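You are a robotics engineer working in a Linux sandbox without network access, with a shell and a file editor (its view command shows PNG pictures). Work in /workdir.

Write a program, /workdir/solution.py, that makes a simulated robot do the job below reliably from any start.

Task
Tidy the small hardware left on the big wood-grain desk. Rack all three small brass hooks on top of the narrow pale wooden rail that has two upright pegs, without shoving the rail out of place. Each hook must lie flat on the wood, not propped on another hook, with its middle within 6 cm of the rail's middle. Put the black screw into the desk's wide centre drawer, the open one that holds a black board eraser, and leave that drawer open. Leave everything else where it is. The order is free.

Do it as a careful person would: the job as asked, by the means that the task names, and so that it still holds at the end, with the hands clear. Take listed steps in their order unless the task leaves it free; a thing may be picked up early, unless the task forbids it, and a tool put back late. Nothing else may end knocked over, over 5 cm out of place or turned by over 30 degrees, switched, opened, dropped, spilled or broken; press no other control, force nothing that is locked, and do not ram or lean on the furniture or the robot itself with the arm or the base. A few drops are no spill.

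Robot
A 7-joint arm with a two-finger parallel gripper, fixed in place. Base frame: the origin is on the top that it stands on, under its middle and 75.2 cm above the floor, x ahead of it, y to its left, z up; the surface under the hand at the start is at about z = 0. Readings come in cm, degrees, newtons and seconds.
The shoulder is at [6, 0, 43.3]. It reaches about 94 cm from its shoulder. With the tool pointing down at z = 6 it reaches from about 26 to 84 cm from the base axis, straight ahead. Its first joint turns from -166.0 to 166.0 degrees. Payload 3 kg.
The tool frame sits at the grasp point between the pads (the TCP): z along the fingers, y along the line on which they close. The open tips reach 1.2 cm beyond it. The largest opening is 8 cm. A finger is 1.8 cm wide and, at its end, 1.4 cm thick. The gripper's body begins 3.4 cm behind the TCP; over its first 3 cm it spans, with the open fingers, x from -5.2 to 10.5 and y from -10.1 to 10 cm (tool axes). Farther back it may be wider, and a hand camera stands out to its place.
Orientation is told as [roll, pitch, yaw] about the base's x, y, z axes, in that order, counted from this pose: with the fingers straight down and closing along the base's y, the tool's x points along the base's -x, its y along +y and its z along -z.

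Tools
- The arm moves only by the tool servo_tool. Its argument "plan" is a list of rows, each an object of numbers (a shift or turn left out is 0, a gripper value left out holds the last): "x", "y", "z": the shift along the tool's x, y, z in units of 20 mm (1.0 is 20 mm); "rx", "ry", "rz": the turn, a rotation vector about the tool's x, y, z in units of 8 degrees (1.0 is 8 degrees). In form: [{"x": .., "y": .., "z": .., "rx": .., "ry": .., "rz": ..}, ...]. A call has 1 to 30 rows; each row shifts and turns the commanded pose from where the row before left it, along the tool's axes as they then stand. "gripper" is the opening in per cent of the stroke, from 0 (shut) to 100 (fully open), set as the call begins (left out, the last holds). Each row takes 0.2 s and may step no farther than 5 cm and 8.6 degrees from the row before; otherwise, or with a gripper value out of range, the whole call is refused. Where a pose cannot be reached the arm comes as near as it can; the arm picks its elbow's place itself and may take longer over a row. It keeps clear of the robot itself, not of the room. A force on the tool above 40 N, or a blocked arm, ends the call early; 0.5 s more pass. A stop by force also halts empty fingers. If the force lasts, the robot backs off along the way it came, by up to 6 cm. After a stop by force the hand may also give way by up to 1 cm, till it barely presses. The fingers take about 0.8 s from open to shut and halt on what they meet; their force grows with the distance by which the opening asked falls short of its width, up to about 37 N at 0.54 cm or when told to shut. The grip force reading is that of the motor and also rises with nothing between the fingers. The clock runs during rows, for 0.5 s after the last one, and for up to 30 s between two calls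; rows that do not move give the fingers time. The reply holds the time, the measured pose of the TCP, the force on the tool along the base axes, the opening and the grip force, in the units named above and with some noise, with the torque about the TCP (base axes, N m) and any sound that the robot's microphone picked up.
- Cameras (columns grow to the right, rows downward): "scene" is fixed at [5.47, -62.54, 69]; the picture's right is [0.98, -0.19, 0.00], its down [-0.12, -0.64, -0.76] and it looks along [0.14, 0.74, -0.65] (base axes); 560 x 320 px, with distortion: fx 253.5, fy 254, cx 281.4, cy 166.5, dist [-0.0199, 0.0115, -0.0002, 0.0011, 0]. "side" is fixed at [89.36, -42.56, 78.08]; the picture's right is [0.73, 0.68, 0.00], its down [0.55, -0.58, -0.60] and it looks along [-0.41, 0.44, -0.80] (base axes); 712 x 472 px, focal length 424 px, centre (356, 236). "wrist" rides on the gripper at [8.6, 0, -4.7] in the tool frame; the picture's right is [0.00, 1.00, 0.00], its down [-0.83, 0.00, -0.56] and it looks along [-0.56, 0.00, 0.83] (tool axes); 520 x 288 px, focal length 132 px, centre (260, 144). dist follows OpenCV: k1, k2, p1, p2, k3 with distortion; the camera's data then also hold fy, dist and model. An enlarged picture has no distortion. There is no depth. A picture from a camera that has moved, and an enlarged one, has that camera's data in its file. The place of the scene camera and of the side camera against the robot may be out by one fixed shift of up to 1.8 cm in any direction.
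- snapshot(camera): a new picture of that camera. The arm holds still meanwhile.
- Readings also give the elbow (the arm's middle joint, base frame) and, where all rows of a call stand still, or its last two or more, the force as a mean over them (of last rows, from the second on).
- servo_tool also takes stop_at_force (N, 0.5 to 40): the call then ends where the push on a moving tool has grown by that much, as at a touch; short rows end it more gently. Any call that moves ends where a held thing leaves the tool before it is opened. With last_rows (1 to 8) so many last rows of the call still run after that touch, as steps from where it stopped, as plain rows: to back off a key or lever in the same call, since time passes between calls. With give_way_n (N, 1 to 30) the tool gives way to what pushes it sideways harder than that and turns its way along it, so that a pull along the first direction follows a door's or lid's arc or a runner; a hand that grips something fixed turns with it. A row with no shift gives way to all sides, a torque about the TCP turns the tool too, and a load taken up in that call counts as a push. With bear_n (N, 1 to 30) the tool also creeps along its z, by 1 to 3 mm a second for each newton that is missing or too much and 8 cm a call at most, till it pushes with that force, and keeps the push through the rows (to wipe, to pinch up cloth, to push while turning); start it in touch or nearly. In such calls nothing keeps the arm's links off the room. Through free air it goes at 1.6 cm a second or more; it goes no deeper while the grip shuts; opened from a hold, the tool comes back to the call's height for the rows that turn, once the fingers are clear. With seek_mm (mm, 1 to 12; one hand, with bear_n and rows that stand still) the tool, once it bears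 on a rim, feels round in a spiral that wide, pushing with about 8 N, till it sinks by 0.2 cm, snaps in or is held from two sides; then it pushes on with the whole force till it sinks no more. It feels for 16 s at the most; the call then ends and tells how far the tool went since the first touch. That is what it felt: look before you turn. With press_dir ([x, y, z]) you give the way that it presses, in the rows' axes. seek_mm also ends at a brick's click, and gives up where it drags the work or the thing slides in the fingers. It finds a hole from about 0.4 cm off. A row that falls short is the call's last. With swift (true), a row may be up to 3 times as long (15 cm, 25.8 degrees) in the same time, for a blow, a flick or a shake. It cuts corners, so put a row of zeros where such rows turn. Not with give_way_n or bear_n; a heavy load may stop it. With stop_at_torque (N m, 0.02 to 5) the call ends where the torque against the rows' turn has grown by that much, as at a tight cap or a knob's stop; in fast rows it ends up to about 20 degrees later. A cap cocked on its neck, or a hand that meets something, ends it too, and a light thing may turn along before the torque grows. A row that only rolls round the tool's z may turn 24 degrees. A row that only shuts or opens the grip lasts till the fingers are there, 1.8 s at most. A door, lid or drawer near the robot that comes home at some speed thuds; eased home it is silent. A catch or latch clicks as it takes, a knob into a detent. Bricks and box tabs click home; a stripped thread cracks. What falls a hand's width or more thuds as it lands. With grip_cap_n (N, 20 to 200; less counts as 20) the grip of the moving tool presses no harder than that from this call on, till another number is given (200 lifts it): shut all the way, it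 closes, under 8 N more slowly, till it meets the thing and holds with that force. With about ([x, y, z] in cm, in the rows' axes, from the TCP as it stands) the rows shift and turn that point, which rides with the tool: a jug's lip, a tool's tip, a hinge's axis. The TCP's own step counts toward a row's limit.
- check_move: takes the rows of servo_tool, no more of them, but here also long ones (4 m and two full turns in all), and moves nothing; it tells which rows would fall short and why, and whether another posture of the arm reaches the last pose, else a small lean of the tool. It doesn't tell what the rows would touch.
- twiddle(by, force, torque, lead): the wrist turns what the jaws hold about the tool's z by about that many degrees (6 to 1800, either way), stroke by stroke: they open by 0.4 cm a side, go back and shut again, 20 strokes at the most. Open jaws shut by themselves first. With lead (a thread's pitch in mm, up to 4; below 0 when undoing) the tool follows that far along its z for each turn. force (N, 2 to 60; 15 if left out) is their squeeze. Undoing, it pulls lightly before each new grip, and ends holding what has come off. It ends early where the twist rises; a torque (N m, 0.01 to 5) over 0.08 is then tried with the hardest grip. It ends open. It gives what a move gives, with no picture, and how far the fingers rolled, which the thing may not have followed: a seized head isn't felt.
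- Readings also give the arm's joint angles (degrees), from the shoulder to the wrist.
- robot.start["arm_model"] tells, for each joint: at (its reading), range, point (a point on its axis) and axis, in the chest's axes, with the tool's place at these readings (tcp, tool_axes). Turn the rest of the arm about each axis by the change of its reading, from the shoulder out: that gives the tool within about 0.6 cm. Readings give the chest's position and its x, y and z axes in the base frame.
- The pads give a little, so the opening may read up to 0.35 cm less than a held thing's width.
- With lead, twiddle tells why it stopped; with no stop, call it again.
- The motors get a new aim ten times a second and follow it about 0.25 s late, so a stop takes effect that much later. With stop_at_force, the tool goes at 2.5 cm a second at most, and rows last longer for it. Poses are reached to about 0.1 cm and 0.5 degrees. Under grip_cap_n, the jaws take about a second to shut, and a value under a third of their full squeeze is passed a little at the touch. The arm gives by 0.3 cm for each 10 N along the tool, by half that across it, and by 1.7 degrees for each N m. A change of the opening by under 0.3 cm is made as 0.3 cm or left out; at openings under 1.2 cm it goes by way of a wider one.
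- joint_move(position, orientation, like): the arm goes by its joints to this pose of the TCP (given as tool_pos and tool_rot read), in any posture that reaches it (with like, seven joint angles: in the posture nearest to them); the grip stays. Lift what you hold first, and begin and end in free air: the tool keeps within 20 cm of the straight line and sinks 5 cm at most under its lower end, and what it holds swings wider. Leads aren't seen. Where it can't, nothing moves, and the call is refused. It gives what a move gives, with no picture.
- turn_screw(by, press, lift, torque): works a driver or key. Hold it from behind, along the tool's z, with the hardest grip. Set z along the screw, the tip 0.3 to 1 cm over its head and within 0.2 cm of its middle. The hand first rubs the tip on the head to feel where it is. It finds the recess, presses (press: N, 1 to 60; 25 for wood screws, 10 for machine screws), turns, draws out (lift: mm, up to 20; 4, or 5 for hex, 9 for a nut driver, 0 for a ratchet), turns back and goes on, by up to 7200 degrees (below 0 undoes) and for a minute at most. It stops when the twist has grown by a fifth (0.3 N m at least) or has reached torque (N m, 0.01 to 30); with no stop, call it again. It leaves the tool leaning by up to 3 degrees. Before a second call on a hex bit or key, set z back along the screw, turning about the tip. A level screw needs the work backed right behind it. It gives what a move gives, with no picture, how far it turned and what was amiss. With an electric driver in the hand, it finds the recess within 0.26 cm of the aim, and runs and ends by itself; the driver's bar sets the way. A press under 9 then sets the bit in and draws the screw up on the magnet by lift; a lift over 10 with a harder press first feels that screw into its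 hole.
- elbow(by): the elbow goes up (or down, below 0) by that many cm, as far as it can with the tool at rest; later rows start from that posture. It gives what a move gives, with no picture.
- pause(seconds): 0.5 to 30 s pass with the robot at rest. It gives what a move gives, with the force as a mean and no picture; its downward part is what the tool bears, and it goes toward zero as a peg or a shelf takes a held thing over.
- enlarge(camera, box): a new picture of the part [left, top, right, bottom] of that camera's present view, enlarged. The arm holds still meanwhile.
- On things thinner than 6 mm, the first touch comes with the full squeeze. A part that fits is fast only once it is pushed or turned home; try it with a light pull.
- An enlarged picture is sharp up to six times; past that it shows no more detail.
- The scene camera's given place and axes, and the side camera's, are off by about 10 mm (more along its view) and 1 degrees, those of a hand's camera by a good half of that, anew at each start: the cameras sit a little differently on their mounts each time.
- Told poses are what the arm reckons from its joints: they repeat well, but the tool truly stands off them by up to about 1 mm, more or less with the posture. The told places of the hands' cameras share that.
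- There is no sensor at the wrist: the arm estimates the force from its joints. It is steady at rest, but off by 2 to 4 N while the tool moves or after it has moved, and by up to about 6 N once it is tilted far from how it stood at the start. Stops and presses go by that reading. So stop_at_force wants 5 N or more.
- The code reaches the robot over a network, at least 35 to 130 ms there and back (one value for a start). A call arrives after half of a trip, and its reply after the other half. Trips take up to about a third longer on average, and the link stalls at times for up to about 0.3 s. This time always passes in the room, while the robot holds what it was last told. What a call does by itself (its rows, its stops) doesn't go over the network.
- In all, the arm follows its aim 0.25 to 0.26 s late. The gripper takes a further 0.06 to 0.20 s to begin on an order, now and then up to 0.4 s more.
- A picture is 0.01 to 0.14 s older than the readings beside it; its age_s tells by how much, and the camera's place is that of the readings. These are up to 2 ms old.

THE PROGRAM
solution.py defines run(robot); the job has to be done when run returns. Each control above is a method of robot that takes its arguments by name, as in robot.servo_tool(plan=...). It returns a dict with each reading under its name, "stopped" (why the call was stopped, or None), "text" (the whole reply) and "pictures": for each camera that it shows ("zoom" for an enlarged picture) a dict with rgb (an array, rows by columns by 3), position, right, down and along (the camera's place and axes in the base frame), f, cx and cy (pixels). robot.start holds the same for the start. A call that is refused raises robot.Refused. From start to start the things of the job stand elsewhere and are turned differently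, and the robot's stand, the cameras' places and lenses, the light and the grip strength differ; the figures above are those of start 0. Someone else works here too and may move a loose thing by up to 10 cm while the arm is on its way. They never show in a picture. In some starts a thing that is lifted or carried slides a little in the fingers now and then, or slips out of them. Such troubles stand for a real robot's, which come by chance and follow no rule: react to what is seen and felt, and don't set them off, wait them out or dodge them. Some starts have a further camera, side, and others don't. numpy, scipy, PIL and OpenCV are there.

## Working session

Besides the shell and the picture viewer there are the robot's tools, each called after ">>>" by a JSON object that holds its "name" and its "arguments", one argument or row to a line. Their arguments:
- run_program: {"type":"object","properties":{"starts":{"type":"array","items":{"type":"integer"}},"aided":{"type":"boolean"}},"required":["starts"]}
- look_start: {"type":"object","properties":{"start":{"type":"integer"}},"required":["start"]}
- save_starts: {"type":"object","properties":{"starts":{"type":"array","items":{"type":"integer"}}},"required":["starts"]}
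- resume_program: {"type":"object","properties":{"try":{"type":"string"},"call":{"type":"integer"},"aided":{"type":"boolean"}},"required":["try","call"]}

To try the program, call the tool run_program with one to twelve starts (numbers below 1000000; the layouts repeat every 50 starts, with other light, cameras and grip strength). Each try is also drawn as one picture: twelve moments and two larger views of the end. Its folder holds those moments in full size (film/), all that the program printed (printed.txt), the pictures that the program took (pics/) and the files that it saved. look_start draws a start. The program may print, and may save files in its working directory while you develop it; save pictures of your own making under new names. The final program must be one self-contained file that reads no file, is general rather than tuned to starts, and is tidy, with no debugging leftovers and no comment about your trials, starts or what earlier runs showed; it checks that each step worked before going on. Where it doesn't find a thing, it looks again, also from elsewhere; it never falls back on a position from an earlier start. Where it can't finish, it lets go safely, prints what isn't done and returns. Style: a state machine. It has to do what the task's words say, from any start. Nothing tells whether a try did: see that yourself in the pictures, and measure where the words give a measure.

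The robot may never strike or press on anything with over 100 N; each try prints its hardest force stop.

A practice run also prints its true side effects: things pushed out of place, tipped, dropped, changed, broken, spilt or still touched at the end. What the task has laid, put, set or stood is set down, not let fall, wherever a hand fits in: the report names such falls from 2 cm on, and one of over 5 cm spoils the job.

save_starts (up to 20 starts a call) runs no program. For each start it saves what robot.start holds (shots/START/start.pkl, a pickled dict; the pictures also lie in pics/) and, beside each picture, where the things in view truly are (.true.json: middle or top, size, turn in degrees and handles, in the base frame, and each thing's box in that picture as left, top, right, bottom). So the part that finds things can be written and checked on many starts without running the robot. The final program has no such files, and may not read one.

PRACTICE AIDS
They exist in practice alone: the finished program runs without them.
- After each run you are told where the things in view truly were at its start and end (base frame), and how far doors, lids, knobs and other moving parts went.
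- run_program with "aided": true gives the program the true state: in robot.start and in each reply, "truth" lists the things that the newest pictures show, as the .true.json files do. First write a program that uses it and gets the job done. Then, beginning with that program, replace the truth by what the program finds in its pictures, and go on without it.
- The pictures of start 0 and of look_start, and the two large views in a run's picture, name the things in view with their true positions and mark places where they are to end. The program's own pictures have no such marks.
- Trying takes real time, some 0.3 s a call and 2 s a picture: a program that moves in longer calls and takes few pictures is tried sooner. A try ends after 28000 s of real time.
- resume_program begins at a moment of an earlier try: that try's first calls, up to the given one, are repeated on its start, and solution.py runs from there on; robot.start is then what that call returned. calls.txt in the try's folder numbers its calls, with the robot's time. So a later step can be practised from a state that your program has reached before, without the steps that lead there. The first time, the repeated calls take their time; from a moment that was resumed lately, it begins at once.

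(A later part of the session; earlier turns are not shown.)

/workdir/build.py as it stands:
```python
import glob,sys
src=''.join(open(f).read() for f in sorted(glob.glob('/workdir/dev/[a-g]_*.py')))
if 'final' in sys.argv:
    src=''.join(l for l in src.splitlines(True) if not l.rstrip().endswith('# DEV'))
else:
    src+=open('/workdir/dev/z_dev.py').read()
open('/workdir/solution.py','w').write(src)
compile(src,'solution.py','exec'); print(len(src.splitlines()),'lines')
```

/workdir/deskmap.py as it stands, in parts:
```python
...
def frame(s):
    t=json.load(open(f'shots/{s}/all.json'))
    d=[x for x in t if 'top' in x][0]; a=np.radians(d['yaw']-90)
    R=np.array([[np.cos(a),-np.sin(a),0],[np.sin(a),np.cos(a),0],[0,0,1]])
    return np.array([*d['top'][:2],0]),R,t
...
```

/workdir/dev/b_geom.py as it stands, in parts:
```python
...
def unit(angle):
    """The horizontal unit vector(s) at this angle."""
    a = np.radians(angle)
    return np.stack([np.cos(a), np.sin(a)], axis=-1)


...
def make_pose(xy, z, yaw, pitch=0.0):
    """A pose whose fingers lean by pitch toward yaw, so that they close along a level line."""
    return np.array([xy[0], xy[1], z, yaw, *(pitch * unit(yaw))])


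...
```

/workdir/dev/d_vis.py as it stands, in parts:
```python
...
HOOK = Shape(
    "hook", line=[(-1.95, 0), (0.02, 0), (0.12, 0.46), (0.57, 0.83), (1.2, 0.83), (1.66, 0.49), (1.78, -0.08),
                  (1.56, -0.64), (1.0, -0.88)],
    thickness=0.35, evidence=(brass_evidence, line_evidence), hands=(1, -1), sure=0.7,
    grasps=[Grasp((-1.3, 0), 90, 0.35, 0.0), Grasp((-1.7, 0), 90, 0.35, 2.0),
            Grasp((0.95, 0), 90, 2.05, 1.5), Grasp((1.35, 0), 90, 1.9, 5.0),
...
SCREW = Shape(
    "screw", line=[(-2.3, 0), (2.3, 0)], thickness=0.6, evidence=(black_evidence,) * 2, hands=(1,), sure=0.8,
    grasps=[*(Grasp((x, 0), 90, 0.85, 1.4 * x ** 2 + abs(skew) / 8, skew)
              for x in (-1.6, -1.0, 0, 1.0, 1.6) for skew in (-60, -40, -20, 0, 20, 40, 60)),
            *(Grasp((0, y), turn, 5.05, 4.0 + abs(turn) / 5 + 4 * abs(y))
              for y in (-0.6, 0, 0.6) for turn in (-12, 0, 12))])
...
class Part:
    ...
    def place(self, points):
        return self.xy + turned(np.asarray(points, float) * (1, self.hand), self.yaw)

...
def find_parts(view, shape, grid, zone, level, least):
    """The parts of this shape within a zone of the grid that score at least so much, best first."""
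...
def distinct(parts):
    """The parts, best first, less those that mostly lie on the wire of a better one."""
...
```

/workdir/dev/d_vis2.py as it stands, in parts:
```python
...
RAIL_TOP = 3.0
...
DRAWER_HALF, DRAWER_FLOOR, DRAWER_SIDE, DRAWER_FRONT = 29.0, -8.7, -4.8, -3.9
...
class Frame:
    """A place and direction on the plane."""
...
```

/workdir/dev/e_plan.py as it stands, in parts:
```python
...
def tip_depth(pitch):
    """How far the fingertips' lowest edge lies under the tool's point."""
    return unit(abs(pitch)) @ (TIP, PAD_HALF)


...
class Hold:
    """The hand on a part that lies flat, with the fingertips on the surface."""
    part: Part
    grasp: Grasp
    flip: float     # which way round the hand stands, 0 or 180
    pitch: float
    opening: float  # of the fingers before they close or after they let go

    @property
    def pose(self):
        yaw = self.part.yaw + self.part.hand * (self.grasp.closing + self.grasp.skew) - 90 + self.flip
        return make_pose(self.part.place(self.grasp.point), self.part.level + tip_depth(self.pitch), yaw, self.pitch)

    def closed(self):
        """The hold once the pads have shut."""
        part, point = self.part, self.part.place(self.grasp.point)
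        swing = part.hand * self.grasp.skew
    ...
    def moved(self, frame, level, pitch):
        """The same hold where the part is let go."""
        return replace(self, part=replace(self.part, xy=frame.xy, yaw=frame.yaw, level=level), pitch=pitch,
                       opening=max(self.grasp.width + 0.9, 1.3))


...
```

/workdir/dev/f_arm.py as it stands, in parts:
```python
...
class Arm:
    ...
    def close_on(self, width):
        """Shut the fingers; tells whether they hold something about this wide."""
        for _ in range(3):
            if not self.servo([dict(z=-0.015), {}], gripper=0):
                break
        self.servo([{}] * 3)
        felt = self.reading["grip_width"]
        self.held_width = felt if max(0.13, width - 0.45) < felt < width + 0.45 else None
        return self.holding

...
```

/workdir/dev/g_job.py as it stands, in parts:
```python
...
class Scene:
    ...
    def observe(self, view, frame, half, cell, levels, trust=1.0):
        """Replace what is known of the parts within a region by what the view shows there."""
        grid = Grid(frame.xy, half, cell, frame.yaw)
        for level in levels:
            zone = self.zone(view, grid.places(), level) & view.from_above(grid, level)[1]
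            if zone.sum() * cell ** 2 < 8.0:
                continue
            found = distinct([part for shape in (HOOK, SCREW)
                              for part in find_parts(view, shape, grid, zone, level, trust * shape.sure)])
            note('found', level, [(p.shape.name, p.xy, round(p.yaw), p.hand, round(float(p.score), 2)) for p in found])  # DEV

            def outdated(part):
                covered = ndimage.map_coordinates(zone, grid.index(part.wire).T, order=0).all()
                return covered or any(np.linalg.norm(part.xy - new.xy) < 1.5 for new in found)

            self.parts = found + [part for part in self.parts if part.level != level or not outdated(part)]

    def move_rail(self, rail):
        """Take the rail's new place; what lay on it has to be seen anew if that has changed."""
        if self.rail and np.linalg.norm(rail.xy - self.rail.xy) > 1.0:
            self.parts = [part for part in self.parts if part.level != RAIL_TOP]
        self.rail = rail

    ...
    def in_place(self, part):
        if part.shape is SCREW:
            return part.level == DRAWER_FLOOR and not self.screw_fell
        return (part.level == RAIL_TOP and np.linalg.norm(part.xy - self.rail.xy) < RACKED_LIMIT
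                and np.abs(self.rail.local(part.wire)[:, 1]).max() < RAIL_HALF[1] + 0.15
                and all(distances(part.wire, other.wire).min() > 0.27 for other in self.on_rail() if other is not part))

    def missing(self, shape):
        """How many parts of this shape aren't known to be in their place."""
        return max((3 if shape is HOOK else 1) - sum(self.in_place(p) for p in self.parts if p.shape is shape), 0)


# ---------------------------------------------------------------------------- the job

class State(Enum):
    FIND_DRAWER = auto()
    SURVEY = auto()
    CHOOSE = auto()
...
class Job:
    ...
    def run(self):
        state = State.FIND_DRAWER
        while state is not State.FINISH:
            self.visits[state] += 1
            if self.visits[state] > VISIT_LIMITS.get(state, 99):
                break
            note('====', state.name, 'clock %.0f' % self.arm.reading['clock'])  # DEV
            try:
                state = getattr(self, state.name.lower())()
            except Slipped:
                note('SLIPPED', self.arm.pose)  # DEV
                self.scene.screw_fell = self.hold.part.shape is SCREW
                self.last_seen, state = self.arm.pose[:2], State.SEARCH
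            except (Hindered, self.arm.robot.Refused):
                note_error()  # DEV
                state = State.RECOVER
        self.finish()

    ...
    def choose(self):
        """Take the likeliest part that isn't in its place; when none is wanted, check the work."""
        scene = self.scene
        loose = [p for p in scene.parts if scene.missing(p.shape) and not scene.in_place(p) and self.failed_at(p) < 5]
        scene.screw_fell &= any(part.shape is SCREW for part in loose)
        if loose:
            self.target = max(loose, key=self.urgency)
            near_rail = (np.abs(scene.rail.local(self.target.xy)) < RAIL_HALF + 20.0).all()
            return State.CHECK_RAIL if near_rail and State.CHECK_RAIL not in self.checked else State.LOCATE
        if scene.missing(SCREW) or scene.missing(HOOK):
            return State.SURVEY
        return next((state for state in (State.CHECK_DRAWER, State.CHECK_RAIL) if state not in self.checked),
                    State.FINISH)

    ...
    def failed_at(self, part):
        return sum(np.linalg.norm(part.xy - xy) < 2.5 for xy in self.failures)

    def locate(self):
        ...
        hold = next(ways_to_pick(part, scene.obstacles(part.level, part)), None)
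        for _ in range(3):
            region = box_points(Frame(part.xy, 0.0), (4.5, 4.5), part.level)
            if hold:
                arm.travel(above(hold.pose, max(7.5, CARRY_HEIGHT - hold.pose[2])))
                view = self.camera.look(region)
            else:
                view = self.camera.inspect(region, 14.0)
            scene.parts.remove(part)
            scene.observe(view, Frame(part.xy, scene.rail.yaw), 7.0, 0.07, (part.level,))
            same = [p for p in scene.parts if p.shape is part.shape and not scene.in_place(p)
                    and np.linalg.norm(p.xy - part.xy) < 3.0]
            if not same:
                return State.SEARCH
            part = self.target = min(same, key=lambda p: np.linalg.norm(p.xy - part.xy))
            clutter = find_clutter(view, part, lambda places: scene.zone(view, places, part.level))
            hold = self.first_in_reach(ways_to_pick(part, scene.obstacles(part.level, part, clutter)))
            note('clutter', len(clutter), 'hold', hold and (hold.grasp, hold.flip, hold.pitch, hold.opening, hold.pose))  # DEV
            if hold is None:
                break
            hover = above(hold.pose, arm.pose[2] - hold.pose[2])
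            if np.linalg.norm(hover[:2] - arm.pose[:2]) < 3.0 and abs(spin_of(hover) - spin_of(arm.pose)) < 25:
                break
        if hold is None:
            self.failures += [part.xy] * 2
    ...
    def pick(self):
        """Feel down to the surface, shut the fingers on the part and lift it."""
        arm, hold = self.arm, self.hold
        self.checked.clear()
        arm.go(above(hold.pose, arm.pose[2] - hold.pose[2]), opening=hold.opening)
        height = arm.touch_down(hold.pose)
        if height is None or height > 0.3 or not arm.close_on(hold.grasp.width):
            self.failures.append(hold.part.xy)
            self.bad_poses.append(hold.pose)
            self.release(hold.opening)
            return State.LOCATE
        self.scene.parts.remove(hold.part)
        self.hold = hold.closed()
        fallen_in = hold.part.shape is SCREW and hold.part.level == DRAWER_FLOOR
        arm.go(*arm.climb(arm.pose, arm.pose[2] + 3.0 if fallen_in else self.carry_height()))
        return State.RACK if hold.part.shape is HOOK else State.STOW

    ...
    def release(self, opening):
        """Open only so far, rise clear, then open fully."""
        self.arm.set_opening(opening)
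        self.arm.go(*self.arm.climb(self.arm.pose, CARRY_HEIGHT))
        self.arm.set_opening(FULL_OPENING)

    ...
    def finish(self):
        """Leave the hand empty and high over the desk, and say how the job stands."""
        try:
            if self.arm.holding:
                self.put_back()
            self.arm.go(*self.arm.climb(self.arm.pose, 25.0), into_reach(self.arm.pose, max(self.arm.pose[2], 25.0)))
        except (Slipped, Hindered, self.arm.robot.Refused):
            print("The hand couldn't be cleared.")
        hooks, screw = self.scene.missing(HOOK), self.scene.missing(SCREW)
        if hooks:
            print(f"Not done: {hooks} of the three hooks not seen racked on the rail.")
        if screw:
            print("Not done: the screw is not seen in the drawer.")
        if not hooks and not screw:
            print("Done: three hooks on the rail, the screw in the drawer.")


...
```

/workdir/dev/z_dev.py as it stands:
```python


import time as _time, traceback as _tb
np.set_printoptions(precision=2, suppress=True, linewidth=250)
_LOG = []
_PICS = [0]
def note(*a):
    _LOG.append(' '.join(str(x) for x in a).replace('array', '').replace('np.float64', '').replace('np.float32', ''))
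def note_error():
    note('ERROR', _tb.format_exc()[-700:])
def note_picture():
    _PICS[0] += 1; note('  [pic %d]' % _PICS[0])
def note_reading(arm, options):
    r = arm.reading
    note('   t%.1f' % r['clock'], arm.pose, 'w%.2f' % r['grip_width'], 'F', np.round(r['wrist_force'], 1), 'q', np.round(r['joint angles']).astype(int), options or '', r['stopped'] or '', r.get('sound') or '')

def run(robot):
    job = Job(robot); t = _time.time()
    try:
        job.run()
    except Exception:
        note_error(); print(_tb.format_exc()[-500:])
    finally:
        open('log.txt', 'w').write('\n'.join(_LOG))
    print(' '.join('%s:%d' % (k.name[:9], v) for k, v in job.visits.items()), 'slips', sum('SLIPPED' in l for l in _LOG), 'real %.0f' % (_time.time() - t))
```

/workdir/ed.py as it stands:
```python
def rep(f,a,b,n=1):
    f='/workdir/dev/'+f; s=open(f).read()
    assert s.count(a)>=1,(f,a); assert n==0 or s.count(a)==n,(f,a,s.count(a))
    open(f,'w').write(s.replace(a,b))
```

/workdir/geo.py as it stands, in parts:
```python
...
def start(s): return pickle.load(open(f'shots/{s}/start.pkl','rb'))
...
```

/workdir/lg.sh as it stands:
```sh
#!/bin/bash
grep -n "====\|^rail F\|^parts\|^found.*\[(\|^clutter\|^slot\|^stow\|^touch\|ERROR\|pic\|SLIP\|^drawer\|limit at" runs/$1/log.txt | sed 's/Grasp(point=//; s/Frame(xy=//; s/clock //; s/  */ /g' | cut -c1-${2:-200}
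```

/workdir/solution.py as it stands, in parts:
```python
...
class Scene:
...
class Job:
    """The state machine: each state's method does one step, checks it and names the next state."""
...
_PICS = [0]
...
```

```bash
cd /workdir && python - <<'EOF'
from ed import rep
rep('g_job.py','''            found = distinct([part for shape in (HOOK, SCREW)
                              for part in find_parts(view, shape, grid, zone, level, trust * shape.sure)])
''','''            least = trust * (0.85 if level == RAIL_TOP else 1.0)
            found = distinct([part for shape in (HOOK, SCREW)
                              for part in find_parts(view, shape, grid, zone, level, 0.6 * shape.sure)
                              if part.score >= least * shape.sure or self.expected(part)])
''')
rep('g_job.py','''order=0).all()
''','''order=0).mean() > 0.7
''')
rep('g_job.py','''    def move_rail(self, rail):''','''    def expected(self, part):
        """Whether such a part is known to have been laid there, so that a faint sight of it will do."""
        return any(p.shape is part.shape and p.level == part.level != 0 and np.linalg.norm(p.xy - part.xy) < 1.0
                   for p in self.parts)

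    def move_rail(self, rail):''')
rep('g_job.py','''            return part.level == DRAWER_FLOOR and not self.screw_fell
''','''            return part.level == DRAWER_FLOOR
''')
rep('g_job.py','''if p.shape is shape), 0)
''','''if p.shape is shape), 0)

    def wanted(self, part):
        """Whether the part still has to be picked up."""
        if self.in_place(part):
            return part.shape is SCREW and self.screw_fell
        return self.missing(part.shape) > 0
''')
rep('g_job.py','''                self.scene.screw_fell = self.hold''','''                self.scene.screw_fell |= self.hold''')
rep('g_job.py','''        loose = [p for p in scene.parts if scene.missing(p.shape) and not scene.in_place(p) and self.failed_at(p) < 5]
        scene.screw_fell &= any(part.shape is SCREW for part in loose)
''','''        loose = [part for part in scene.parts if scene.wanted(part) and self.failed_at(part) < 6]
''')
rep('g_job.py','''            scene.parts.remove(part)
            scene.observe(view, Frame(part.xy, scene.rail.yaw), 7.0, 0.07, (part.level,))
            same = [p for p in scene.parts if p.shape is part.shape and not scene.in_place(p)
                    and np.linalg.norm(p.xy - part.xy) < 3.0]
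            if not same:
                return State.SEARCH
''','''            scene.parts.remove(part)
            scene.observe(view, Frame(part.xy, scene.rail.yaw), 7.0, 0.07, (part.level,),
                          trust=0.88 if self.failed_at(part) else 1.0)
            same = [p for p in scene.parts
                    if p.shape is part.shape and scene.wanted(p) and np.linalg.norm(p.xy - part.xy) < 3.0]
            if not same:
                self.failures.append(part.xy)
                return State.SEARCH
''')
rep('g_job.py','''        self.release(hold.opening)
        return True
''','''        self.scene.parts.append(hold.part)
        self.release(hold.opening)
        return True
''')
rep('g_job.py','''        if not hooks and not screw:
''','''        elif self.scene.screw_fell:
            print("Not done well: the screw fell into the drawer and couldn't be taken up again to be set down.")
        elif not hooks:
''')
rep('e_plan.py','''    opening: float  # of the fingers before they close or after they let go
''','''    opening: float  # of the fingers before they close or after they let go
    lead: float = 0.0   # how far a change of pitch has swung the part ahead of the tool's point
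''')
rep('e_plan.py','''        return make_pose(self.part.place(self.grasp.point), self.part.level + tip_depth(self.pitch), yaw, self.pitch)
''','''        xy = self.part.place(self.grasp.point) - self.lead * unit(yaw)
        return make_pose(xy, self.part.level + tip_depth(self.pitch), yaw, self.pitch)
''')
rep('e_plan.py','''        return replace(self, part=replace(self.part, xy=frame.xy, yaw=frame.yaw, level=level), pitch=pitch,
                       opening=max(self.grasp.width + 0.9, 1.3))
''','''        lead = (tip_depth(self.pitch) - self.part.shape.thickness / 2) * np.sin(np.radians(pitch - self.pitch))
        return replace(self, part=replace(self.part, xy=frame.xy, yaw=frame.yaw, level=level), pitch=pitch,
                       opening=max(self.grasp.width + 0.9, 1.3), lead=lead)
''')
rep('f_arm.py','dict(z=-0.015)','dict(z=-0.025)')
EOF
python build.py; sed -n '/def finish/,/^def run/p' dev/g_job.py; cat runs/007_start4/calls.txt | cut -c1-110 | sed -n 40,80p; ./lg.sh 007_start4 150 | head -40
```

```text
1605 lines
    def finish(self):
        """Leave the hand empty and high over the desk, and say how the job stands."""
        try:
            if self.arm.holding:
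                self.put_back()
            self.arm.go(*self.arm.climb(self.arm.pose, 25.0), into_reach(self.arm.pose, max(self.arm.pose[2], 25.0)))
        except (Slipped, Hindered, self.arm.robot.Refused):
            print("The hand couldn't be cleared.")
        hooks, screw = self.scene.missing(HOOK), self.scene.missing(SCREW)
        if hooks:
            print(f"Not done: {hooks} of the three hooks not seen racked on the rail.")
        if screw:
            print("Not done: the screw is not seen in the drawer.")
        elif self.scene.screw_fell:
            print("Not done well: the screw fell into the drawer and couldn't be taken up again to be set down.")
        elif not hooks:
            print("Done: three hooks on the rail, the screw in the drawer.")


def run(robot):
40 65.7 s servo_tool
41 69.0 s servo_tool
42 70.0 s servo_tool
43 72.5 s servo_tool
44 73.7 s servo_tool
45 74.6 s servo_tool
46 76.2 s servo_tool
47 77.9 s check_move
48 79.0 s servo_tool
49 80.4 s servo_tool
50 82.4 s servo_tool
51 82.4 s enlarge
52 87.4 s servo_tool
53 87.5 s enlarge
54 89.8 s servo_tool
55 92.4 s joint_move
56 93.5 s servo_tool
57 93.6 s enlarge
58 97.7 s servo_tool
59 97.8 s enlarge
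60 98.2 s check_move
61 99.7 s servo_tool
62 103.0 s servo_tool
63 103.9 s servo_tool
64 107.0 s servo_tool
65 108.2 s servo_tool
66 109.2 s servo_tool
67 110.7 s servo_tool
68 113.3 s servo_tool
69 113.4 s enlarge
70 114.3 s check_move
71 115.5 s servo_tool
72 117.3 s servo_tool
73 118.3 s servo_tool
74 121.1 s servo_tool
75 122.0 s servo_tool
76 123.4 s servo_tool
77 124.8 s servo_tool
78 126.0 s servo_tool
79 126.0 s enlarge
80 127.8 s servo_tool
1:==== FIND_DRAWER 0
4: [pic 1]
7: [pic 2]
10: [pic 3]
13: [pic 4]
18: [pic 5]
20:drawer Drawer(edge=([28.16, 50.07]), yaw=(135.23862957714317)), length=(19.500000000000004), eraser=Block(frame=Frame(xy=([32.95, 64.56]), yaw=53.3
21:==== SURVEY 17
24: [pic 6]
28: [pic 7]
32: [pic 8]
35: [pic 9]
39: [pic 10]
43: [pic 11]
48: [pic 12]
53: [pic 13]
56:drawer Drawer(edge=([28.2 , 49.33]), yaw=(135.06204137200976)), length=(19.749999999999996), eraser=Block(frame=Frame(xy=([33.09, 64.07]), yaw=53.5
60: [pic 14]
62:rail ([60.02, 37.91]), yaw=(79.25482988666377))
65:parts [('screw', ([16.32, 29.51]), 102, 0.0, 1.0), ('hook', ([75.93, 45.98]), 41, 0.0, 0.99), ('hook', ([41.73, 39.12]), 277, 0.0, 0.98), ('hook', 
66:==== CHOOSE 47
67:==== LOCATE 47
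74: [pic 15]
76:found screw 0.0 [(([16.39, 29.39]), 102, 1, 0.99)]
79:clutter 0 hold ((0, 0), closing=90, width=0.6, cost=0.0), 0, 0, 2.4, ([ 16.39, 29.39, 1.25, 102.44, -0. , 0. ]))
80:==== PICK 64
87:touch True [-0.02 -0.01 -0.01] early 0.00
92:==== STOW 76
95:stow (([12.5, -0. ]), 0, ([ 19.35, 58.16, -7.45, 135.06, -0. , 0. ]))
102:SLIPPED [ 17.35 38.58 8.43 113.9 -0.1 -0.26]
103:==== SEARCH 79
108: [pic 16]
109:found hook 0.0 [(([41.79, 39.18]), 277, 1, 0.95)]
111:found hook -8.7 [(([ 7.87, 39.77]), 333, 1, 0.59)]
112:found screw -8.7 [(([ 7.33, 40.28]), 164, 1, 1.0)]
113:==== CHOOSE 82
114:==== LOCATE 82
118: [pic 17]
120:found screw -8.7 [(([ 7.31, 40.17]), 164, 1, 1.0)]
121:clutter 0 hold None
```

```bash
cd /workdir && cat >> solution.py <<'EOF'

_init = Scene.__init__
def _forced(self):
    _init(self); self.screw_fell = True
Scene.__init__ = _forced
_survey = Job.survey
def _then_drawer(self):
    s = _survey(self)
    return State.CHECK_DRAWER if s is State.CHOOSE else s
Job.survey = _then_drawer
EOF
```

```text
(no output)
```

>>> {"name": "resume_program", "arguments": {
  "try": "007_start4",
  "call": 49
}}

```text
start 4: the program crashed; ended at 80 s after 0 calls; force stops 0; side effects: long screw was dropped, not set down; cabinet screw was let fall 16 cm into its place; picture: runs/010_start4/film.png
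truly, at the start (base frame, cm): cup hook middle [76.0, 46.0, 0.2], turned 40.0 degrees; dowel rail middle [60.0, 37.9, 1.5], turned -101.0 degrees; cup hook middle [52.0, 50.2, 0.2], turned -79.0 degrees; cup hook middle [41.8, 39.1, 0.2], turned -84.0 degrees; cabinet screw middle [16.3, 29.6, 0.5], turned 102.0 degrees; center drawer top [24.7, 53.0, -8.7], turned -135.0 degrees; center drawer middle [26.4, 51.4, -8.2], slid to 24.0 (shut 0.0, open 30.0); board eraser middle [33.2, 64.3, -7.2], turned -127.0 degrees
truly, at the end (base frame, cm): cup hook middle [76.0, 46.0, 0.2], turned 40.0 degrees; dowel rail middle [60.0, 37.9, 1.5], turned -101.0 degrees; cup hook middle [52.0, 50.2, 0.2], turned -79.0 degrees; cup hook middle [41.8, 39.1, 0.2], turned -84.0 degrees; cabinet screw middle [7.4, 40.4, -8.3], turned 163.0 degrees; center drawer top [24.7, 53.0, -8.7], turned -135.0 degrees; center drawer middle [26.4, 51.4, -8.2], slid to 24.0 (shut 0.0, open 30.0); board eraser middle [33.2, 64.3, -7.2], turned -127.0 degrees; right rail dowel middle [58.5, 30.0, 3.6], slid to 0.0 (shut 0.0, open 1.2); right top drawer middle [0.2, 1.9, -10.3], slid to 9.8 (shut 0.0, open 38.0); left rail dowel middle [61.5, 45.8, 3.6], slid to 0.0 (shut 0.0, open 1.2)
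truly, parts that move: center drawer slides from 0 (shut) to 300 (open) mm: 240 at the start, 240 to 240 on the way, 240 at the end; left rail dowel slides from 0 (shut) to 12 (open) mm: 0 at the start, 0 to 0 on the way, 0 at the end; right rail dowel slides from 0 (shut) to 12 (open) mm: 0 at the start, 0 to 0 on the way, 0 at the end; right top drawer slides from 0 (shut) to 380 (open) mm: 98 at the start, 98 to 98 on the way, 98 at the end; right middle drawer slides from 0 (shut) to 380 (open) mm: 165 at the start, 165 to 165 on the way, 165 at the end
Traceback (most recent call last):
  File "solution.py", line 1598, in run
    job = Job(robot); t = _time.time()
  File "solution.py", line 1258, in __init__
    self.camera = Camera(self.arm, self.scene)
                  ~~~~~~^^^^^^^^^^^^^^^^^^^^^^
  File "solution.py", line 1070, in __init__
    self.lens = {key: arm.robot.start["pictures"]["wrist"][key] for key in ("rgb", "f", "cx", "cy")}
                      ~~~~~~~~~~~~~~~~~~~~~~~~~~~^^^^^^^^^
KeyError: 'wrist'
```

```bash
cd /workdir && cat >> solution.py <<'EOF'
_run = run
def run(robot):
    robot.start['pictures'] = robot.snapshot(camera='wrist')['pictures']; _PICS[0] += 1
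    _run(robot)
EOF
```

```text
(no output)
```

>>> {"name": "resume_program", "arguments": {
  "try": "007_start4",
  "call": 49
}}

```text
start 4: the program ran to its end; ended at 313 s after 135 calls; force stops 0; side effects: none; picture: runs/011_start4/film.png
truly, at the start (base frame, cm): cup hook middle [76.0, 46.0, 0.2], turned 40.0 degrees; dowel rail middle [60.0, 37.9, 1.5], turned -101.0 degrees; cup hook middle [52.0, 50.2, 0.2], turned -79.0 degrees; cup hook middle [41.8, 39.1, 0.2], turned -84.0 degrees; cabinet screw middle [16.3, 29.6, 0.5], turned 102.0 degrees; center drawer top [24.7, 53.0, -8.7], turned -135.0 degrees; center drawer middle [26.4, 51.4, -8.2], slid to 24.0 (shut 0.0, open 30.0); board eraser middle [33.2, 64.3, -7.2], turned -127.0 degrees
truly, at the end (base frame, cm): cup hook middle [60.5, 41.3, 3.2], turned 169.0 degrees; dowel rail middle [60.0, 37.9, 1.5], turned -101.0 degrees; cup hook middle [59.4, 34.4, 3.2], turned 169.0 degrees; cup hook middle [60.1, 37.8, 3.2], turned 169.0 degrees; cabinet screw middle [7.3, 40.4, -8.3], turned 163.0 degrees; center drawer top [24.7, 53.1, -8.7], turned -135.0 degrees; board eraser middle [33.2, 64.4, -7.2], turned -127.0 degrees; center drawer middle [26.4, 51.4, -8.2], slid to 24.03 (shut 0.0, open 30.0)
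truly, parts that move: center drawer slides from 0 (shut) to 300 (open) mm: 240 at the start, 240 to 240.3 on the way, 240.3 at the end; right rail dowel slides from 0 (shut) to 12 (open) mm: 0 at the start, 0 to 0 on the way, 0 at the end; right top drawer slides from 0 (shut) to 380 (open) mm: 98 at the start, 98 to 98 on the way, 98 at the end; left rail dowel slides from 0 (shut) to 12 (open) mm: 0 at the start, 0 to 0 on the way, 0 at the end; right middle drawer slides from 0 (shut) to 380 (open) mm: 165 at the start, 165 to 165 on the way, 165 at the end; left top drawer slides from 0 (shut) to 380 (open) mm: 78 at the start, 78 to 78 on the way, 78 at the end
Done: three hooks on the rail, the screw in the drawer.
FIND_DRAW:1 SURVEY:1 CHECK_DRA:3 CHOOSE:7 LOCATE:4 PICK:4 STOW:1 CHECK_RAI:4 RACK:3 slips 0 real 447
```

```bash
cd /workdir && python build.py
```

```text
1605 lines
```

>>> {"name": "run_program", "arguments": {
  "starts": [10,2,5,6,7,9,11,13,14,16]
}}

```text
start 10: the program ran to its end; ended at 243 s after 145 calls; force stops 0; side effects: none; picture: runs/012_start10/film.png
truly, at the start (base frame, cm): cup hook middle [28.9, 10.9, 0.2], turned -180.0 degrees; dowel rail middle [21.7, 27.9, 1.5], turned 64.0 degrees; cup hook middle [33.3, 34.5, 0.2], turned -36.0 degrees; cup hook middle [37.7, 58.9, 0.2], turned 62.0 degrees; cabinet screw middle [43.2, 68.6, 0.5], turned 65.0 degrees; center drawer top [60.0, 15.0, -8.7], turned 90.0 degrees; right rail dowel middle [25.2, 35.1, 3.6], slid to 0.0 (shut 0.0, open 1.2); left rail dowel middle [18.2, 20.7, 3.6], slid to 0.0 (shut 0.0, open 1.2)
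truly, at the end (base frame, cm): cup hook middle [22.5, 36.8, 3.2], turned -26.0 degrees; dowel rail middle [22.4, 36.7, 1.5], turned 64.0 degrees; cup hook middle [21.0, 33.6, 3.2], turned -26.0 degrees; cup hook middle [23.8, 40.0, 3.2], turned -26.0 degrees; cabinet screw middle [67.6, 15.5, -8.3], turned 1.0 degrees; center drawer top [60.0, 15.0, -8.7], turned 90.0 degrees; center drawer middle [57.7, 15.0, -8.2], slid to 24.0 (shut 0.0, open 30.0); board eraser middle [62.0, 1.0, -7.2], turned 98.0 degrees
truly, parts that move: right rail dowel slides from 0 (shut) to 12 (open) mm: 0 at the start, 0 to 0 on the way, 0 at the end; left rail dowel slides from 0 (shut) to 12 (open) mm: 0 at the start, 0 to 0 on the way, 0 at the end; right top drawer slides from 0 (shut) to 380 (open) mm: 98 at the start, 98 to 98 on the way, 98 at the end; right middle drawer slides from 0 (shut) to 380 (open) mm: 165 at the start, 165 to 165 on the way, 165 at the end; center drawer slides from 0 (shut) to 300 (open) mm: 240 at the start, 240 to 240 on the way, 240 at the end
Done: three hooks on the rail, the screw in the drawer.
FIND_DRAW:1 SURVEY:1 CHOOSE:7 LOCATE:4 PICK:4 STOW:1 CHECK_DRA:2 CHECK_RAI:4 RACK:3 slips 0 real 482

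start 2: the program ran to its end; ended at 246 s after 138 calls; force stops 0; side effects: none; picture: runs/012_start2/film.png
truly, at the start (base frame, cm): cup hook middle [40.3, 1.5, 0.2], turned 3.0 degrees; dowel rail middle [24.0, 40.1, 1.5], turned 93.0 degrees; cup hook middle [41.4, 27.6, 0.2], turned -41.0 degrees; cup hook middle [52.6, 18.6, 0.2], turned 72.0 degrees; cabinet screw middle [58.3, 57.3, 0.5], turned -99.0 degrees; center drawer top [53.0, 3.5, -8.7], turned 45.0 degrees; center drawer middle [51.4, 5.2, -8.2], slid to 24.0 (shut 0.0, open 30.0); board eraser middle [44.5, -7.8, -7.2], turned 53.0 degrees; AAA battery middle [26.4, 15.1, 0.5], turned 45.0 degrees
truly, at the end (base frame, cm): cup hook middle [23.8, 43.5, 3.2], turned 2.0 degrees; dowel rail middle [24.0, 40.0, 1.5], turned 93.0 degrees; cup hook middle [24.3, 36.6, 3.2], turned 3.0 degrees; cup hook middle [24.0, 40.1, 3.2], turned 3.0 degrees; cabinet screw middle [58.0, -1.8, -8.2], turned 135.0 degrees; center drawer top [53.0, 3.5, -8.7], turned 45.0 degrees; center drawer middle [51.4, 5.2, -8.2], slid to 24.0 (shut 0.0, open 30.0); board eraser middle [44.5, -7.8, -7.2], turned 53.0 degrees
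truly, parts that move: center drawer slides from 0 (shut) to 300 (open) mm: 240 at the start, 240 to 240 on the way, 240 at the end; right rail dowel slides from 0 (shut) to 12 (open) mm: 0 at the start, 0 to 0 on the way, 0 at the end; left rail dowel slides from 0 (shut) to 12 (open) mm: 0 at the start, 0 to 0 on the way, 0 at the end; right top drawer slides from 0 (shut) to 380 (open) mm: 98 at the start, 98 to 98 on the way, 98 at the end
Done: three hooks on the rail, the screw in the drawer.
FIND_DRAW:1 SURVEY:1 CHOOSE:7 LOCATE:4 PICK:4 STOW:1 CHECK_DRA:2 CHECK_RAI:4 RACK:3 slips 0 real 495

start 5: the program ran to its end; ended at 247 s after 142 calls; force stops 0; side effects: none; picture: runs/012_start5/film.png
truly, at the start (base frame, cm): cup hook middle [53.7, 14.2, 0.2], turned 126.0 degrees; dowel rail middle [39.1, 28.8, 1.5], turned 48.0 degrees; cup hook middle [44.5, 46.2, 0.2], turned 71.0 degrees; cup hook middle [53.3, 61.1, 0.2], turned 3.0 degrees; cabinet screw middle [31.3, 56.0, 0.5], turned -14.0 degrees; center drawer top [65.0, 30.0, -8.7], turned 90.0 degrees; left rail dowel middle [33.8, 22.8, 3.6], slid to 0.0 (shut 0.0, open 1.2); right rail dowel middle [44.4, 34.8, 3.6], slid to 0.0 (shut 0.0, open 1.2)
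truly, at the end (base frame, cm): cup hook middle [39.0, 28.4, 3.2], turned -42.0 degrees; dowel rail middle [39.0, 28.7, 1.5], turned 48.0 degrees; cup hook middle [36.8, 25.9, 3.2], turned -42.0 degrees; cup hook middle [41.2, 31.0, 3.2], turned -42.0 degrees; cabinet screw middle [71.3, 32.3, -8.2], turned -19.0 degrees; center drawer top [65.0, 30.0, -8.7], turned 90.0 degrees; right rail dowel middle [44.3, 34.7, 3.6], slid to 0.0 (shut 0.0, open 1.2); center drawer middle [62.7, 30.0, -8.2], slid to 24.0 (shut 0.0, open 30.0); board eraser middle [67.0, 16.0, -7.2], turned 98.0 degrees; AAA battery middle [48.3, 8.0, 0.5], turned 90.0 degrees; left rail dowel middle [33.7, 22.7, 3.6], slid to 0.0 (shut 0.0, open 1.2)
truly, parts that move: left rail dowel slides from 0 (shut) to 12 (open) mm: 0 at the start, 0 to 0 on the way, 0 at the end; right rail dowel slides from 0 (shut) to 12 (open) mm: 0 at the start, 0 to 0 on the way, 0 at the end; center drawer slides from 0 (shut) to 300 (open) mm: 240 at the start, 240 to 240 on the way, 240 at the end; right top drawer slides from 0 (shut) to 380 (open) mm: 98 at the start, 98 to 98 on the way, 98 at the end; left top drawer slides from 0 (shut) to 380 (open) mm: 78 at the start, 78 to 78 on the way, 78 at the end; right middle drawer slides from 0 (shut) to 380 (open) mm: 165 at the start, 165 to 165 on the way, 165 at the end
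Done: three hooks on the rail, the screw in the drawer.
FIND_DRAW:1 SURVEY:1 CHOOSE:7 LOCATE:4 PICK:4 STOW:1 CHECK_DRA:2 CHECK_RAI:4 RACK:3 slips 0 real 503

start 6: the program ran to its end; ended at 226 s after 135 calls; force stops 0; side effects: none; picture: runs/012_start6/film.png
truly, at the start (base frame, cm): cup hook middle [35.1, 20.4, 0.2], turned 48.0 degrees; dowel rail middle [54.5, 14.2, 1.5], turned 13.0 degrees; cup hook middle [50.0, 4.1, 0.2], turned 8.0 degrees; cup hook middle [82.9, -10.6, 0.2], turned 70.0 degrees; cabinet screw middle [73.1, 18.4, 0.5], turned -67.0 degrees; center drawer top [35.0, -20.0, -8.7], turned 0.0 degrees; right rail dowel middle [62.3, 15.9, 3.6], slid to 0.0 (shut 0.0, open 1.2); AAA battery middle [31.2, 7.0, 0.5], turned 0.0 degrees
truly, at the end (base frame, cm): cup hook middle [51.2, 13.6, 3.2], turned 103.0 degrees; dowel rail middle [54.5, 14.2, 1.5], turned 13.0 degrees; cup hook middle [54.5, 14.2, 3.2], turned 102.0 degrees; cup hook middle [57.9, 15.1, 3.2], turned 103.0 degrees; cabinet screw middle [37.4, -26.5, -8.2], turned -109.0 degrees; center drawer top [35.0, -20.0, -8.7], turned 0.0 degrees; center drawer middle [35.0, -17.7, -8.2], slid to 24.0 (shut 0.0, open 30.0); board eraser middle [21.0, -22.0, -7.2], turned 8.0 degrees; AAA battery middle [31.2, 7.0, 0.5], turned 0.0 degrees
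truly, parts that move: right rail dowel slides from 0 (shut) to 12 (open) mm: 0 at the start, 0 to 0 on the way, 0 at the end; center drawer slides from 0 (shut) to 300 (open) mm: 240 at the start, 240 to 240 on the way, 240 at the end; left rail dowel slides from 0 (shut) to 12 (open) mm: 0 at the start, 0 to 0 on the way, 0 at the end; right top drawer slides from 0 (shut) to 380 (open) mm: 98 at the start, 98 to 98 on the way, 98 at the end; right middle drawer slides from 0 (shut) to 380 (open) mm: 165 at the start, 165 to 165 on the way, 165 at the end
Done: three hooks on the rail, the screw in the drawer.
FIND_DRAW:1 SURVEY:1 CHOOSE:7 LOCATE:4 PICK:4 STOW:1 CHECK_DRA:2 CHECK_RAI:4 RACK:3 slips 0 real 471

start 7: the program ran to its end; ended at 222 s after 137 calls; force stops 0; side effects: none; picture: runs/012_start7/film.png
truly, at the start (base frame, cm): cup hook middle [83.5, -10.0, 0.2], turned -2.0 degrees; dowel rail middle [54.5, -29.7, 1.5], turned -172.0 degrees; cup hook middle [28.8, -22.2, 0.2], turned 92.0 degrees; cabinet screw middle [36.0, 7.7, 0.5], turned -47.0 degrees; center drawer top [55.0, 25.0, -8.7], turned 180.0 degrees; right rail dowel middle [46.6, -30.8, 3.6], slid to 0.0 (shut 0.0, open 1.2)
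truly, at the end (base frame, cm): cup hook middle [58.0, -29.3, 3.2], turned -82.0 degrees; dowel rail middle [54.5, -29.7, 1.5], turned -172.0 degrees; cup hook middle [51.1, -30.3, 3.2], turned -82.0 degrees; cup hook middle [54.6, -30.0, 3.2], turned -82.0 degrees; cabinet screw middle [55.4, 32.5, -8.2], turned -90.0 degrees; center drawer top [55.0, 25.0, -8.7], turned 180.0 degrees; board eraser middle [69.0, 27.0, -7.2], turned -172.0 degrees; center drawer middle [55.0, 22.6, -8.2], slid to 24.0 (shut 0.0, open 30.0)
truly, parts that move: right rail dowel slides from 0 (shut) to 12 (open) mm: 0 at the start, 0 to 0 on the way, 0 at the end; center drawer slides from 0 (shut) to 300 (open) mm: 240 at the start, 240 to 240 on the way, 240 at the end; left rail dowel slides from 0 (shut) to 12 (open) mm: 0 at the start, 0 to 0 on the way, 0 at the end; right top drawer slides from 0 (shut) to 380 (open) mm: 98 at the start, 98 to 98 on the way, 98 at the end; left top drawer slides from 0 (shut) to 380 (open) mm: 78 at the start, 78 to 78 on the way, 78 at the end
Done: three hooks on the rail, the screw in the drawer.
FIND_DRAW:1 SURVEY:1 CHOOSE:7 LOCATE:4 PICK:4 STOW:1 CHECK_DRA:2 CHECK_RAI:4 RACK:3 slips 0 real 471

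start 9: the program ran to its end; ended at 249 s after 140 calls; force stops 0; side effects: none; picture: runs/012_start9/film.png
truly, at the start (base frame, cm): cup hook middle [54.4, 58.8, 0.2], turned -1.0 degrees; dowel rail middle [72.1, 6.7, 1.5], turned 99.0 degrees; cup hook middle [52.0, 26.6, 0.2], turned 170.0 degrees; cup hook middle [43.3, 16.6, 0.2], turned 154.0 degrees; cabinet screw middle [51.6, 10.5, 0.5], turned 119.0 degrees; center drawer top [28.3, 56.6, -8.7], turned -135.0 degrees; right rail dowel middle [70.8, 14.6, 3.6], slid to 0.0 (shut 0.0, open 1.2); left rail dowel middle [73.3, -1.2, 3.6], slid to 0.0 (shut 0.0, open 1.2); AAA battery middle [72.2, 43.8, 0.5], turned -135.0 degrees
truly, at the end (base frame, cm): cup hook middle [72.5, 3.8, 3.2], turned -171.0 degrees; dowel rail middle [72.1, 6.7, 1.5], turned 99.0 degrees; cup hook middle [71.5, 10.2, 3.2], turned -171.0 degrees; cup hook middle [72.0, 7.0, 3.2], turned -170.0 degrees; cabinet screw middle [23.6, 62.4, -8.3], turned 135.0 degrees; center drawer top [28.3, 56.6, -8.7], turned -135.0 degrees; center drawer middle [29.9, 54.9, -8.2], slid to 24.0 (shut 0.0, open 30.0); board eraser middle [36.8, 67.9, -7.2], turned -127.0 degrees
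truly, parts that move: right rail dowel slides from 0 (shut) to 12 (open) mm: 0 at the start, 0 to 0 on the way, 0 at the end; left rail dowel slides from 0 (shut) to 12 (open) mm: 0 at the start, 0 to 0 on the way, 0 at the end; center drawer slides from 0 (shut) to 300 (open) mm: 240 at the start, 240 to 240 on the way, 240 at the end; right top drawer slides from 0 (shut) to 380 (open) mm: 98 at the start, 98 to 98 on the way, 98 at the end; left top drawer slides from 0 (shut) to 380 (open) mm: 78 at the start, 78 to 78 on the way, 78 at the end
Done: three hooks on the rail, the screw in the drawer.
FIND_DRAW:1 SURVEY:1 CHOOSE:7 LOCATE:4 PICK:4 STOW:1 CHECK_DRA:2 CHECK_RAI:4 RACK:3 slips 0 real 527

start 11: the program ran to its end; ended at 247 s after 140 calls; force stops 0; side effects: none; picture: runs/012_start11/film.png
truly, at the start (base frame, cm): cup hook middle [65.5, 38.5, 0.2], turned 126.0 degrees; dowel rail middle [73.1, 11.5, 1.5], turned 103.0 degrees; cup hook middle [48.3, 15.9, 0.2], turned 108.0 degrees; cup hook middle [29.4, 28.7, 0.2], turned -86.0 degrees; cabinet screw middle [33.8, 22.9, 0.5], turned 171.0 degrees; center drawer top [24.7, 53.0, -8.7], turned -135.0 degrees; center drawer middle [26.4, 51.4, -8.2], slid to 24.0 (shut 0.0, open 30.0); board eraser middle [33.2, 64.4, -7.2], turned -127.0 degrees
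truly, at the end (base frame, cm): cup hook middle [73.0, 11.5, 3.2], turned 14.0 degrees; dowel rail middle [73.1, 11.5, 1.5], turned 103.0 degrees; cup hook middle [73.8, 8.0, 3.2], turned 13.0 degrees; cup hook middle [72.4, 15.0, 3.2], turned 13.0 degrees; cabinet screw middle [19.5, 59.0, -8.2], turned 136.0 degrees; center drawer top [24.7, 53.0, -8.7], turned -135.0 degrees; center drawer middle [26.4, 51.4, -8.2], slid to 24.0 (shut 0.0, open 30.0); board eraser middle [33.2, 64.4, -7.2], turned -127.0 degrees
truly, parts that move: center drawer slides from 0 (shut) to 300 (open) mm: 240 at the start, 240 to 240 on the way, 240 at the end; left rail dowel slides from 0 (shut) to 12 (open) mm: 0 at the start, 0 to 0 on the way, 0 at the end; right rail dowel slides from 0 (shut) to 12 (open) mm: 0 at the start, 0 to 0 on the way, 0 at the end; right top drawer slides from 0 (shut) to 380 (open) mm: 98 at the start, 98 to 98 on the way, 98 at the end; left top drawer slides from 0 (shut) to 380 (open) mm: 78 at the start, 78 to 78 on the way, 78 at the end
Done: three hooks on the rail, the screw in the drawer.
FIND_DRAW:1 SURVEY:1 CHOOSE:6 LOCATE:4 PICK:4 STOW:1 CHECK_DRA:2 RACK:3 CHECK_RAI:3 slips 0 real 516

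start 13: the program ran to its end; ended at 234 s after 140 calls; force stops 0; side effects: none; picture: runs/012_start13/film.png
truly, at the start (base frame, cm): cup hook middle [53.8, 21.4, 0.2], turned 105.0 degrees; dowel rail middle [34.6, 36.0, 1.5], turned 179.0 degrees; cup hook middle [52.1, 29.1, 0.2], turned 144.0 degrees; cup hook middle [19.9, 53.4, 0.2], turned -92.0 degrees; cabinet screw middle [31.7, 69.9, 0.5], turned -116.0 degrees; center drawer top [65.0, 30.0, -8.7], turned 90.0 degrees; right rail dowel middle [26.6, 36.1, 3.6], slid to 0.0 (shut 0.0, open 1.2); left rail dowel middle [42.6, 35.9, 3.6], slid to 0.0 (shut 0.0, open 1.2)
truly, at the end (base frame, cm): cup hook middle [37.7, 36.2, 3.2], turned 89.0 degrees; dowel rail middle [34.6, 36.0, 1.5], turned 179.0 degrees; cup hook middle [34.5, 36.0, 3.2], turned 89.0 degrees; cup hook middle [31.0, 36.1, 3.2], turned -91.0 degrees; cabinet screw middle [69.9, 32.5, -8.2], turned -20.0 degrees; center drawer top [65.0, 30.0, -8.7], turned 90.0 degrees; left rail dowel middle [42.6, 35.9, 3.6], slid to 0.0 (shut 0.0, open 1.2); center drawer middle [62.7, 30.0, -8.2], slid to 24.01 (shut 0.0, open 30.0); board eraser middle [67.0, 16.0, -7.2], turned 98.0 degrees; right rail dowel middle [26.6, 36.2, 3.6], slid to 0.0 (shut 0.0, open 1.2)
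truly, parts that move: right rail dowel slides from 0 (shut) to 12 (open) mm: 0 at the start, 0 to 0 on the way, 0 at the end; left rail dowel slides from 0 (shut) to 12 (open) mm: 0 at the start, 0 to 0 on the way, 0 at the end; center drawer slides from 0 (shut) to 300 (open) mm: 240 at the start, 240 to 240.1 on the way, 240.1 at the end; right top drawer slides from 0 (shut) to 380 (open) mm: 98 at the start, 98 to 98 on the way, 98 at the end; right middle drawer slides from 0 (shut) to 380 (open) mm: 165 at the start, 165 to 165 on the way, 165 at the end
Done: three hooks on the rail, the screw in the drawer.
FIND_DRAW:1 SURVEY:1 CHOOSE:7 LOCATE:4 PICK:4 STOW:1 CHECK_DRA:2 CHECK_RAI:4 RACK:3 slips 0 real 453

start 14: the program ran to its end; ended at 262 s after 162 calls; force stops 0; side effects: none; picture: runs/012_start14/film.png
truly, at the start (base frame, cm): cup hook middle [46.0, -44.8, 0.2], turned -169.0 degrees; dowel rail middle [29.2, -45.6, 1.5], turned -74.0 degrees; cup hook middle [36.4, -36.4, 0.2], turned -45.0 degrees; cup hook middle [25.3, -22.4, 0.2], turned -104.0 degrees; cabinet screw middle [3.0, -30.3, 0.5], turned 104.0 degrees; center drawer top [53.0, -24.7, -8.7], turned 135.0 degrees; left rail dowel middle [27.0, -37.9, 3.6], slid to 0.0 (shut 0.0, open 1.2); right rail dowel middle [31.4, -53.3, 3.6], slid to 0.0 (shut 0.0, open 1.2); AAA battery middle [47.0, -56.9, 0.5], turned 135.0 degrees
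truly, at the end (base frame, cm): cup hook middle [29.1, -45.6, 3.2], turned -164.0 degrees; dowel rail middle [29.2, -45.7, 1.5], turned -74.0 degrees; cup hook middle [27.7, -42.4, 3.2], turned -164.0 degrees; cup hook middle [30.1, -48.8, 3.2], turned -164.0 degrees; cabinet screw middle [58.8, -19.3, -8.2], turned -133.0 degrees; center drawer top [53.0, -24.7, -8.7], turned 135.0 degrees; board eraser middle [64.3, -33.2, -7.2], turned 143.0 degrees; center drawer middle [51.4, -26.4, -8.2], slid to 24.0 (shut 0.0, open 30.0)
truly, parts that move: left rail dowel slides from 0 (shut) to 12 (open) mm: 0 at the start, 0 to 0 on the way, 0 at the end; right rail dowel slides from 0 (shut) to 12 (open) mm: 0 at the start, 0 to 0 on the way, 0 at the end; center drawer slides from 0 (shut) to 300 (open) mm: 240 at the start, 240 to 240 on the way, 240 at the end; right top drawer slides from 0 (shut) to 380 (open) mm: 98 at the start, 98 to 98 on the way, 98 at the end; right middle drawer slides from 0 (shut) to 380 (open) mm: 165 at the start, 165 to 165 on the way, 165 at the end
Done: three hooks on the rail, the screw in the drawer.
FIND_DRAW:1 SURVEY:1 CHOOSE:11 LOCATE:6 PICK:6 STOW:1 CHECK_DRA:2 CHECK_RAI:6 RACK:4 SEARCH:2 slips 2 real 574

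start 16: the program ran to its end; ended at 253 s after 142 calls; force stops 0; side effects: none; picture: runs/012_start16/film.png
truly, at the start (base frame, cm): cup hook middle [48.2, 63.7, 0.2], turned 178.0 degrees; dowel rail middle [63.2, 18.1, 1.5], turned 120.0 degrees; cup hook middle [48.1, 44.9, 0.2], turned -103.0 degrees; cup hook middle [35.7, 44.7, 0.2], turned -31.0 degrees; cabinet screw middle [27.5, 43.6, 0.5], turned 16.0 degrees; center drawer top [24.7, 53.0, -8.7], turned -135.0 degrees; right rail dowel middle [59.3, 25.1, 3.6], slid to 0.0 (shut 0.0, open 1.2); left rail dowel middle [67.2, 11.2, 3.6], slid to 0.0 (shut 0.0, open 1.2); center drawer middle [26.4, 51.4, -8.2], slid to 24.0 (shut 0.0, open 30.0)
truly, at the end (base frame, cm): cup hook middle [64.9, 14.9, 3.2], turned -150.0 degrees; dowel rail middle [63.2, 18.2, 1.5], turned 120.0 degrees; cup hook middle [61.5, 21.1, 3.2], turned -150.0 degrees; cup hook middle [63.2, 18.0, 3.2], turned -150.0 degrees; cabinet screw middle [19.8, 58.7, -8.2], turned -45.0 degrees; center drawer top [24.7, 53.0, -8.7], turned -135.0 degrees; board eraser middle [33.2, 64.4, -7.2], turned -127.0 degrees; center drawer middle [26.4, 51.4, -8.2], slid to 24.0 (shut 0.0, open 30.0)
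truly, parts that move: right rail dowel slides from 0 (shut) to 12 (open) mm: 0 at the start, 0 to 0 on the way, 0 at the end; left rail dowel slides from 0 (shut) to 12 (open) mm: 0 at the start, 0 to 0 on the way, 0 at the end; center drawer slides from 0 (shut) to 300 (open) mm: 240 at the start, 240 to 240 on the way, 240 at the end; left top drawer slides from 0 (shut) to 380 (open) mm: 78 at the start, 78 to 78 on the way, 78 at the end; left middle drawer slides from 0 (shut) to 380 (open) mm: 170 at the start, 170 to 170 on the way, 170 at the end
Done: three hooks on the rail, the screw in the drawer.
FIND_DRAW:1 SURVEY:1 CHOOSE:7 LOCATE:4 PICK:4 STOW:1 CHECK_DRA:2 CHECK_RAI:4 RACK:3 slips 0 real 495
```

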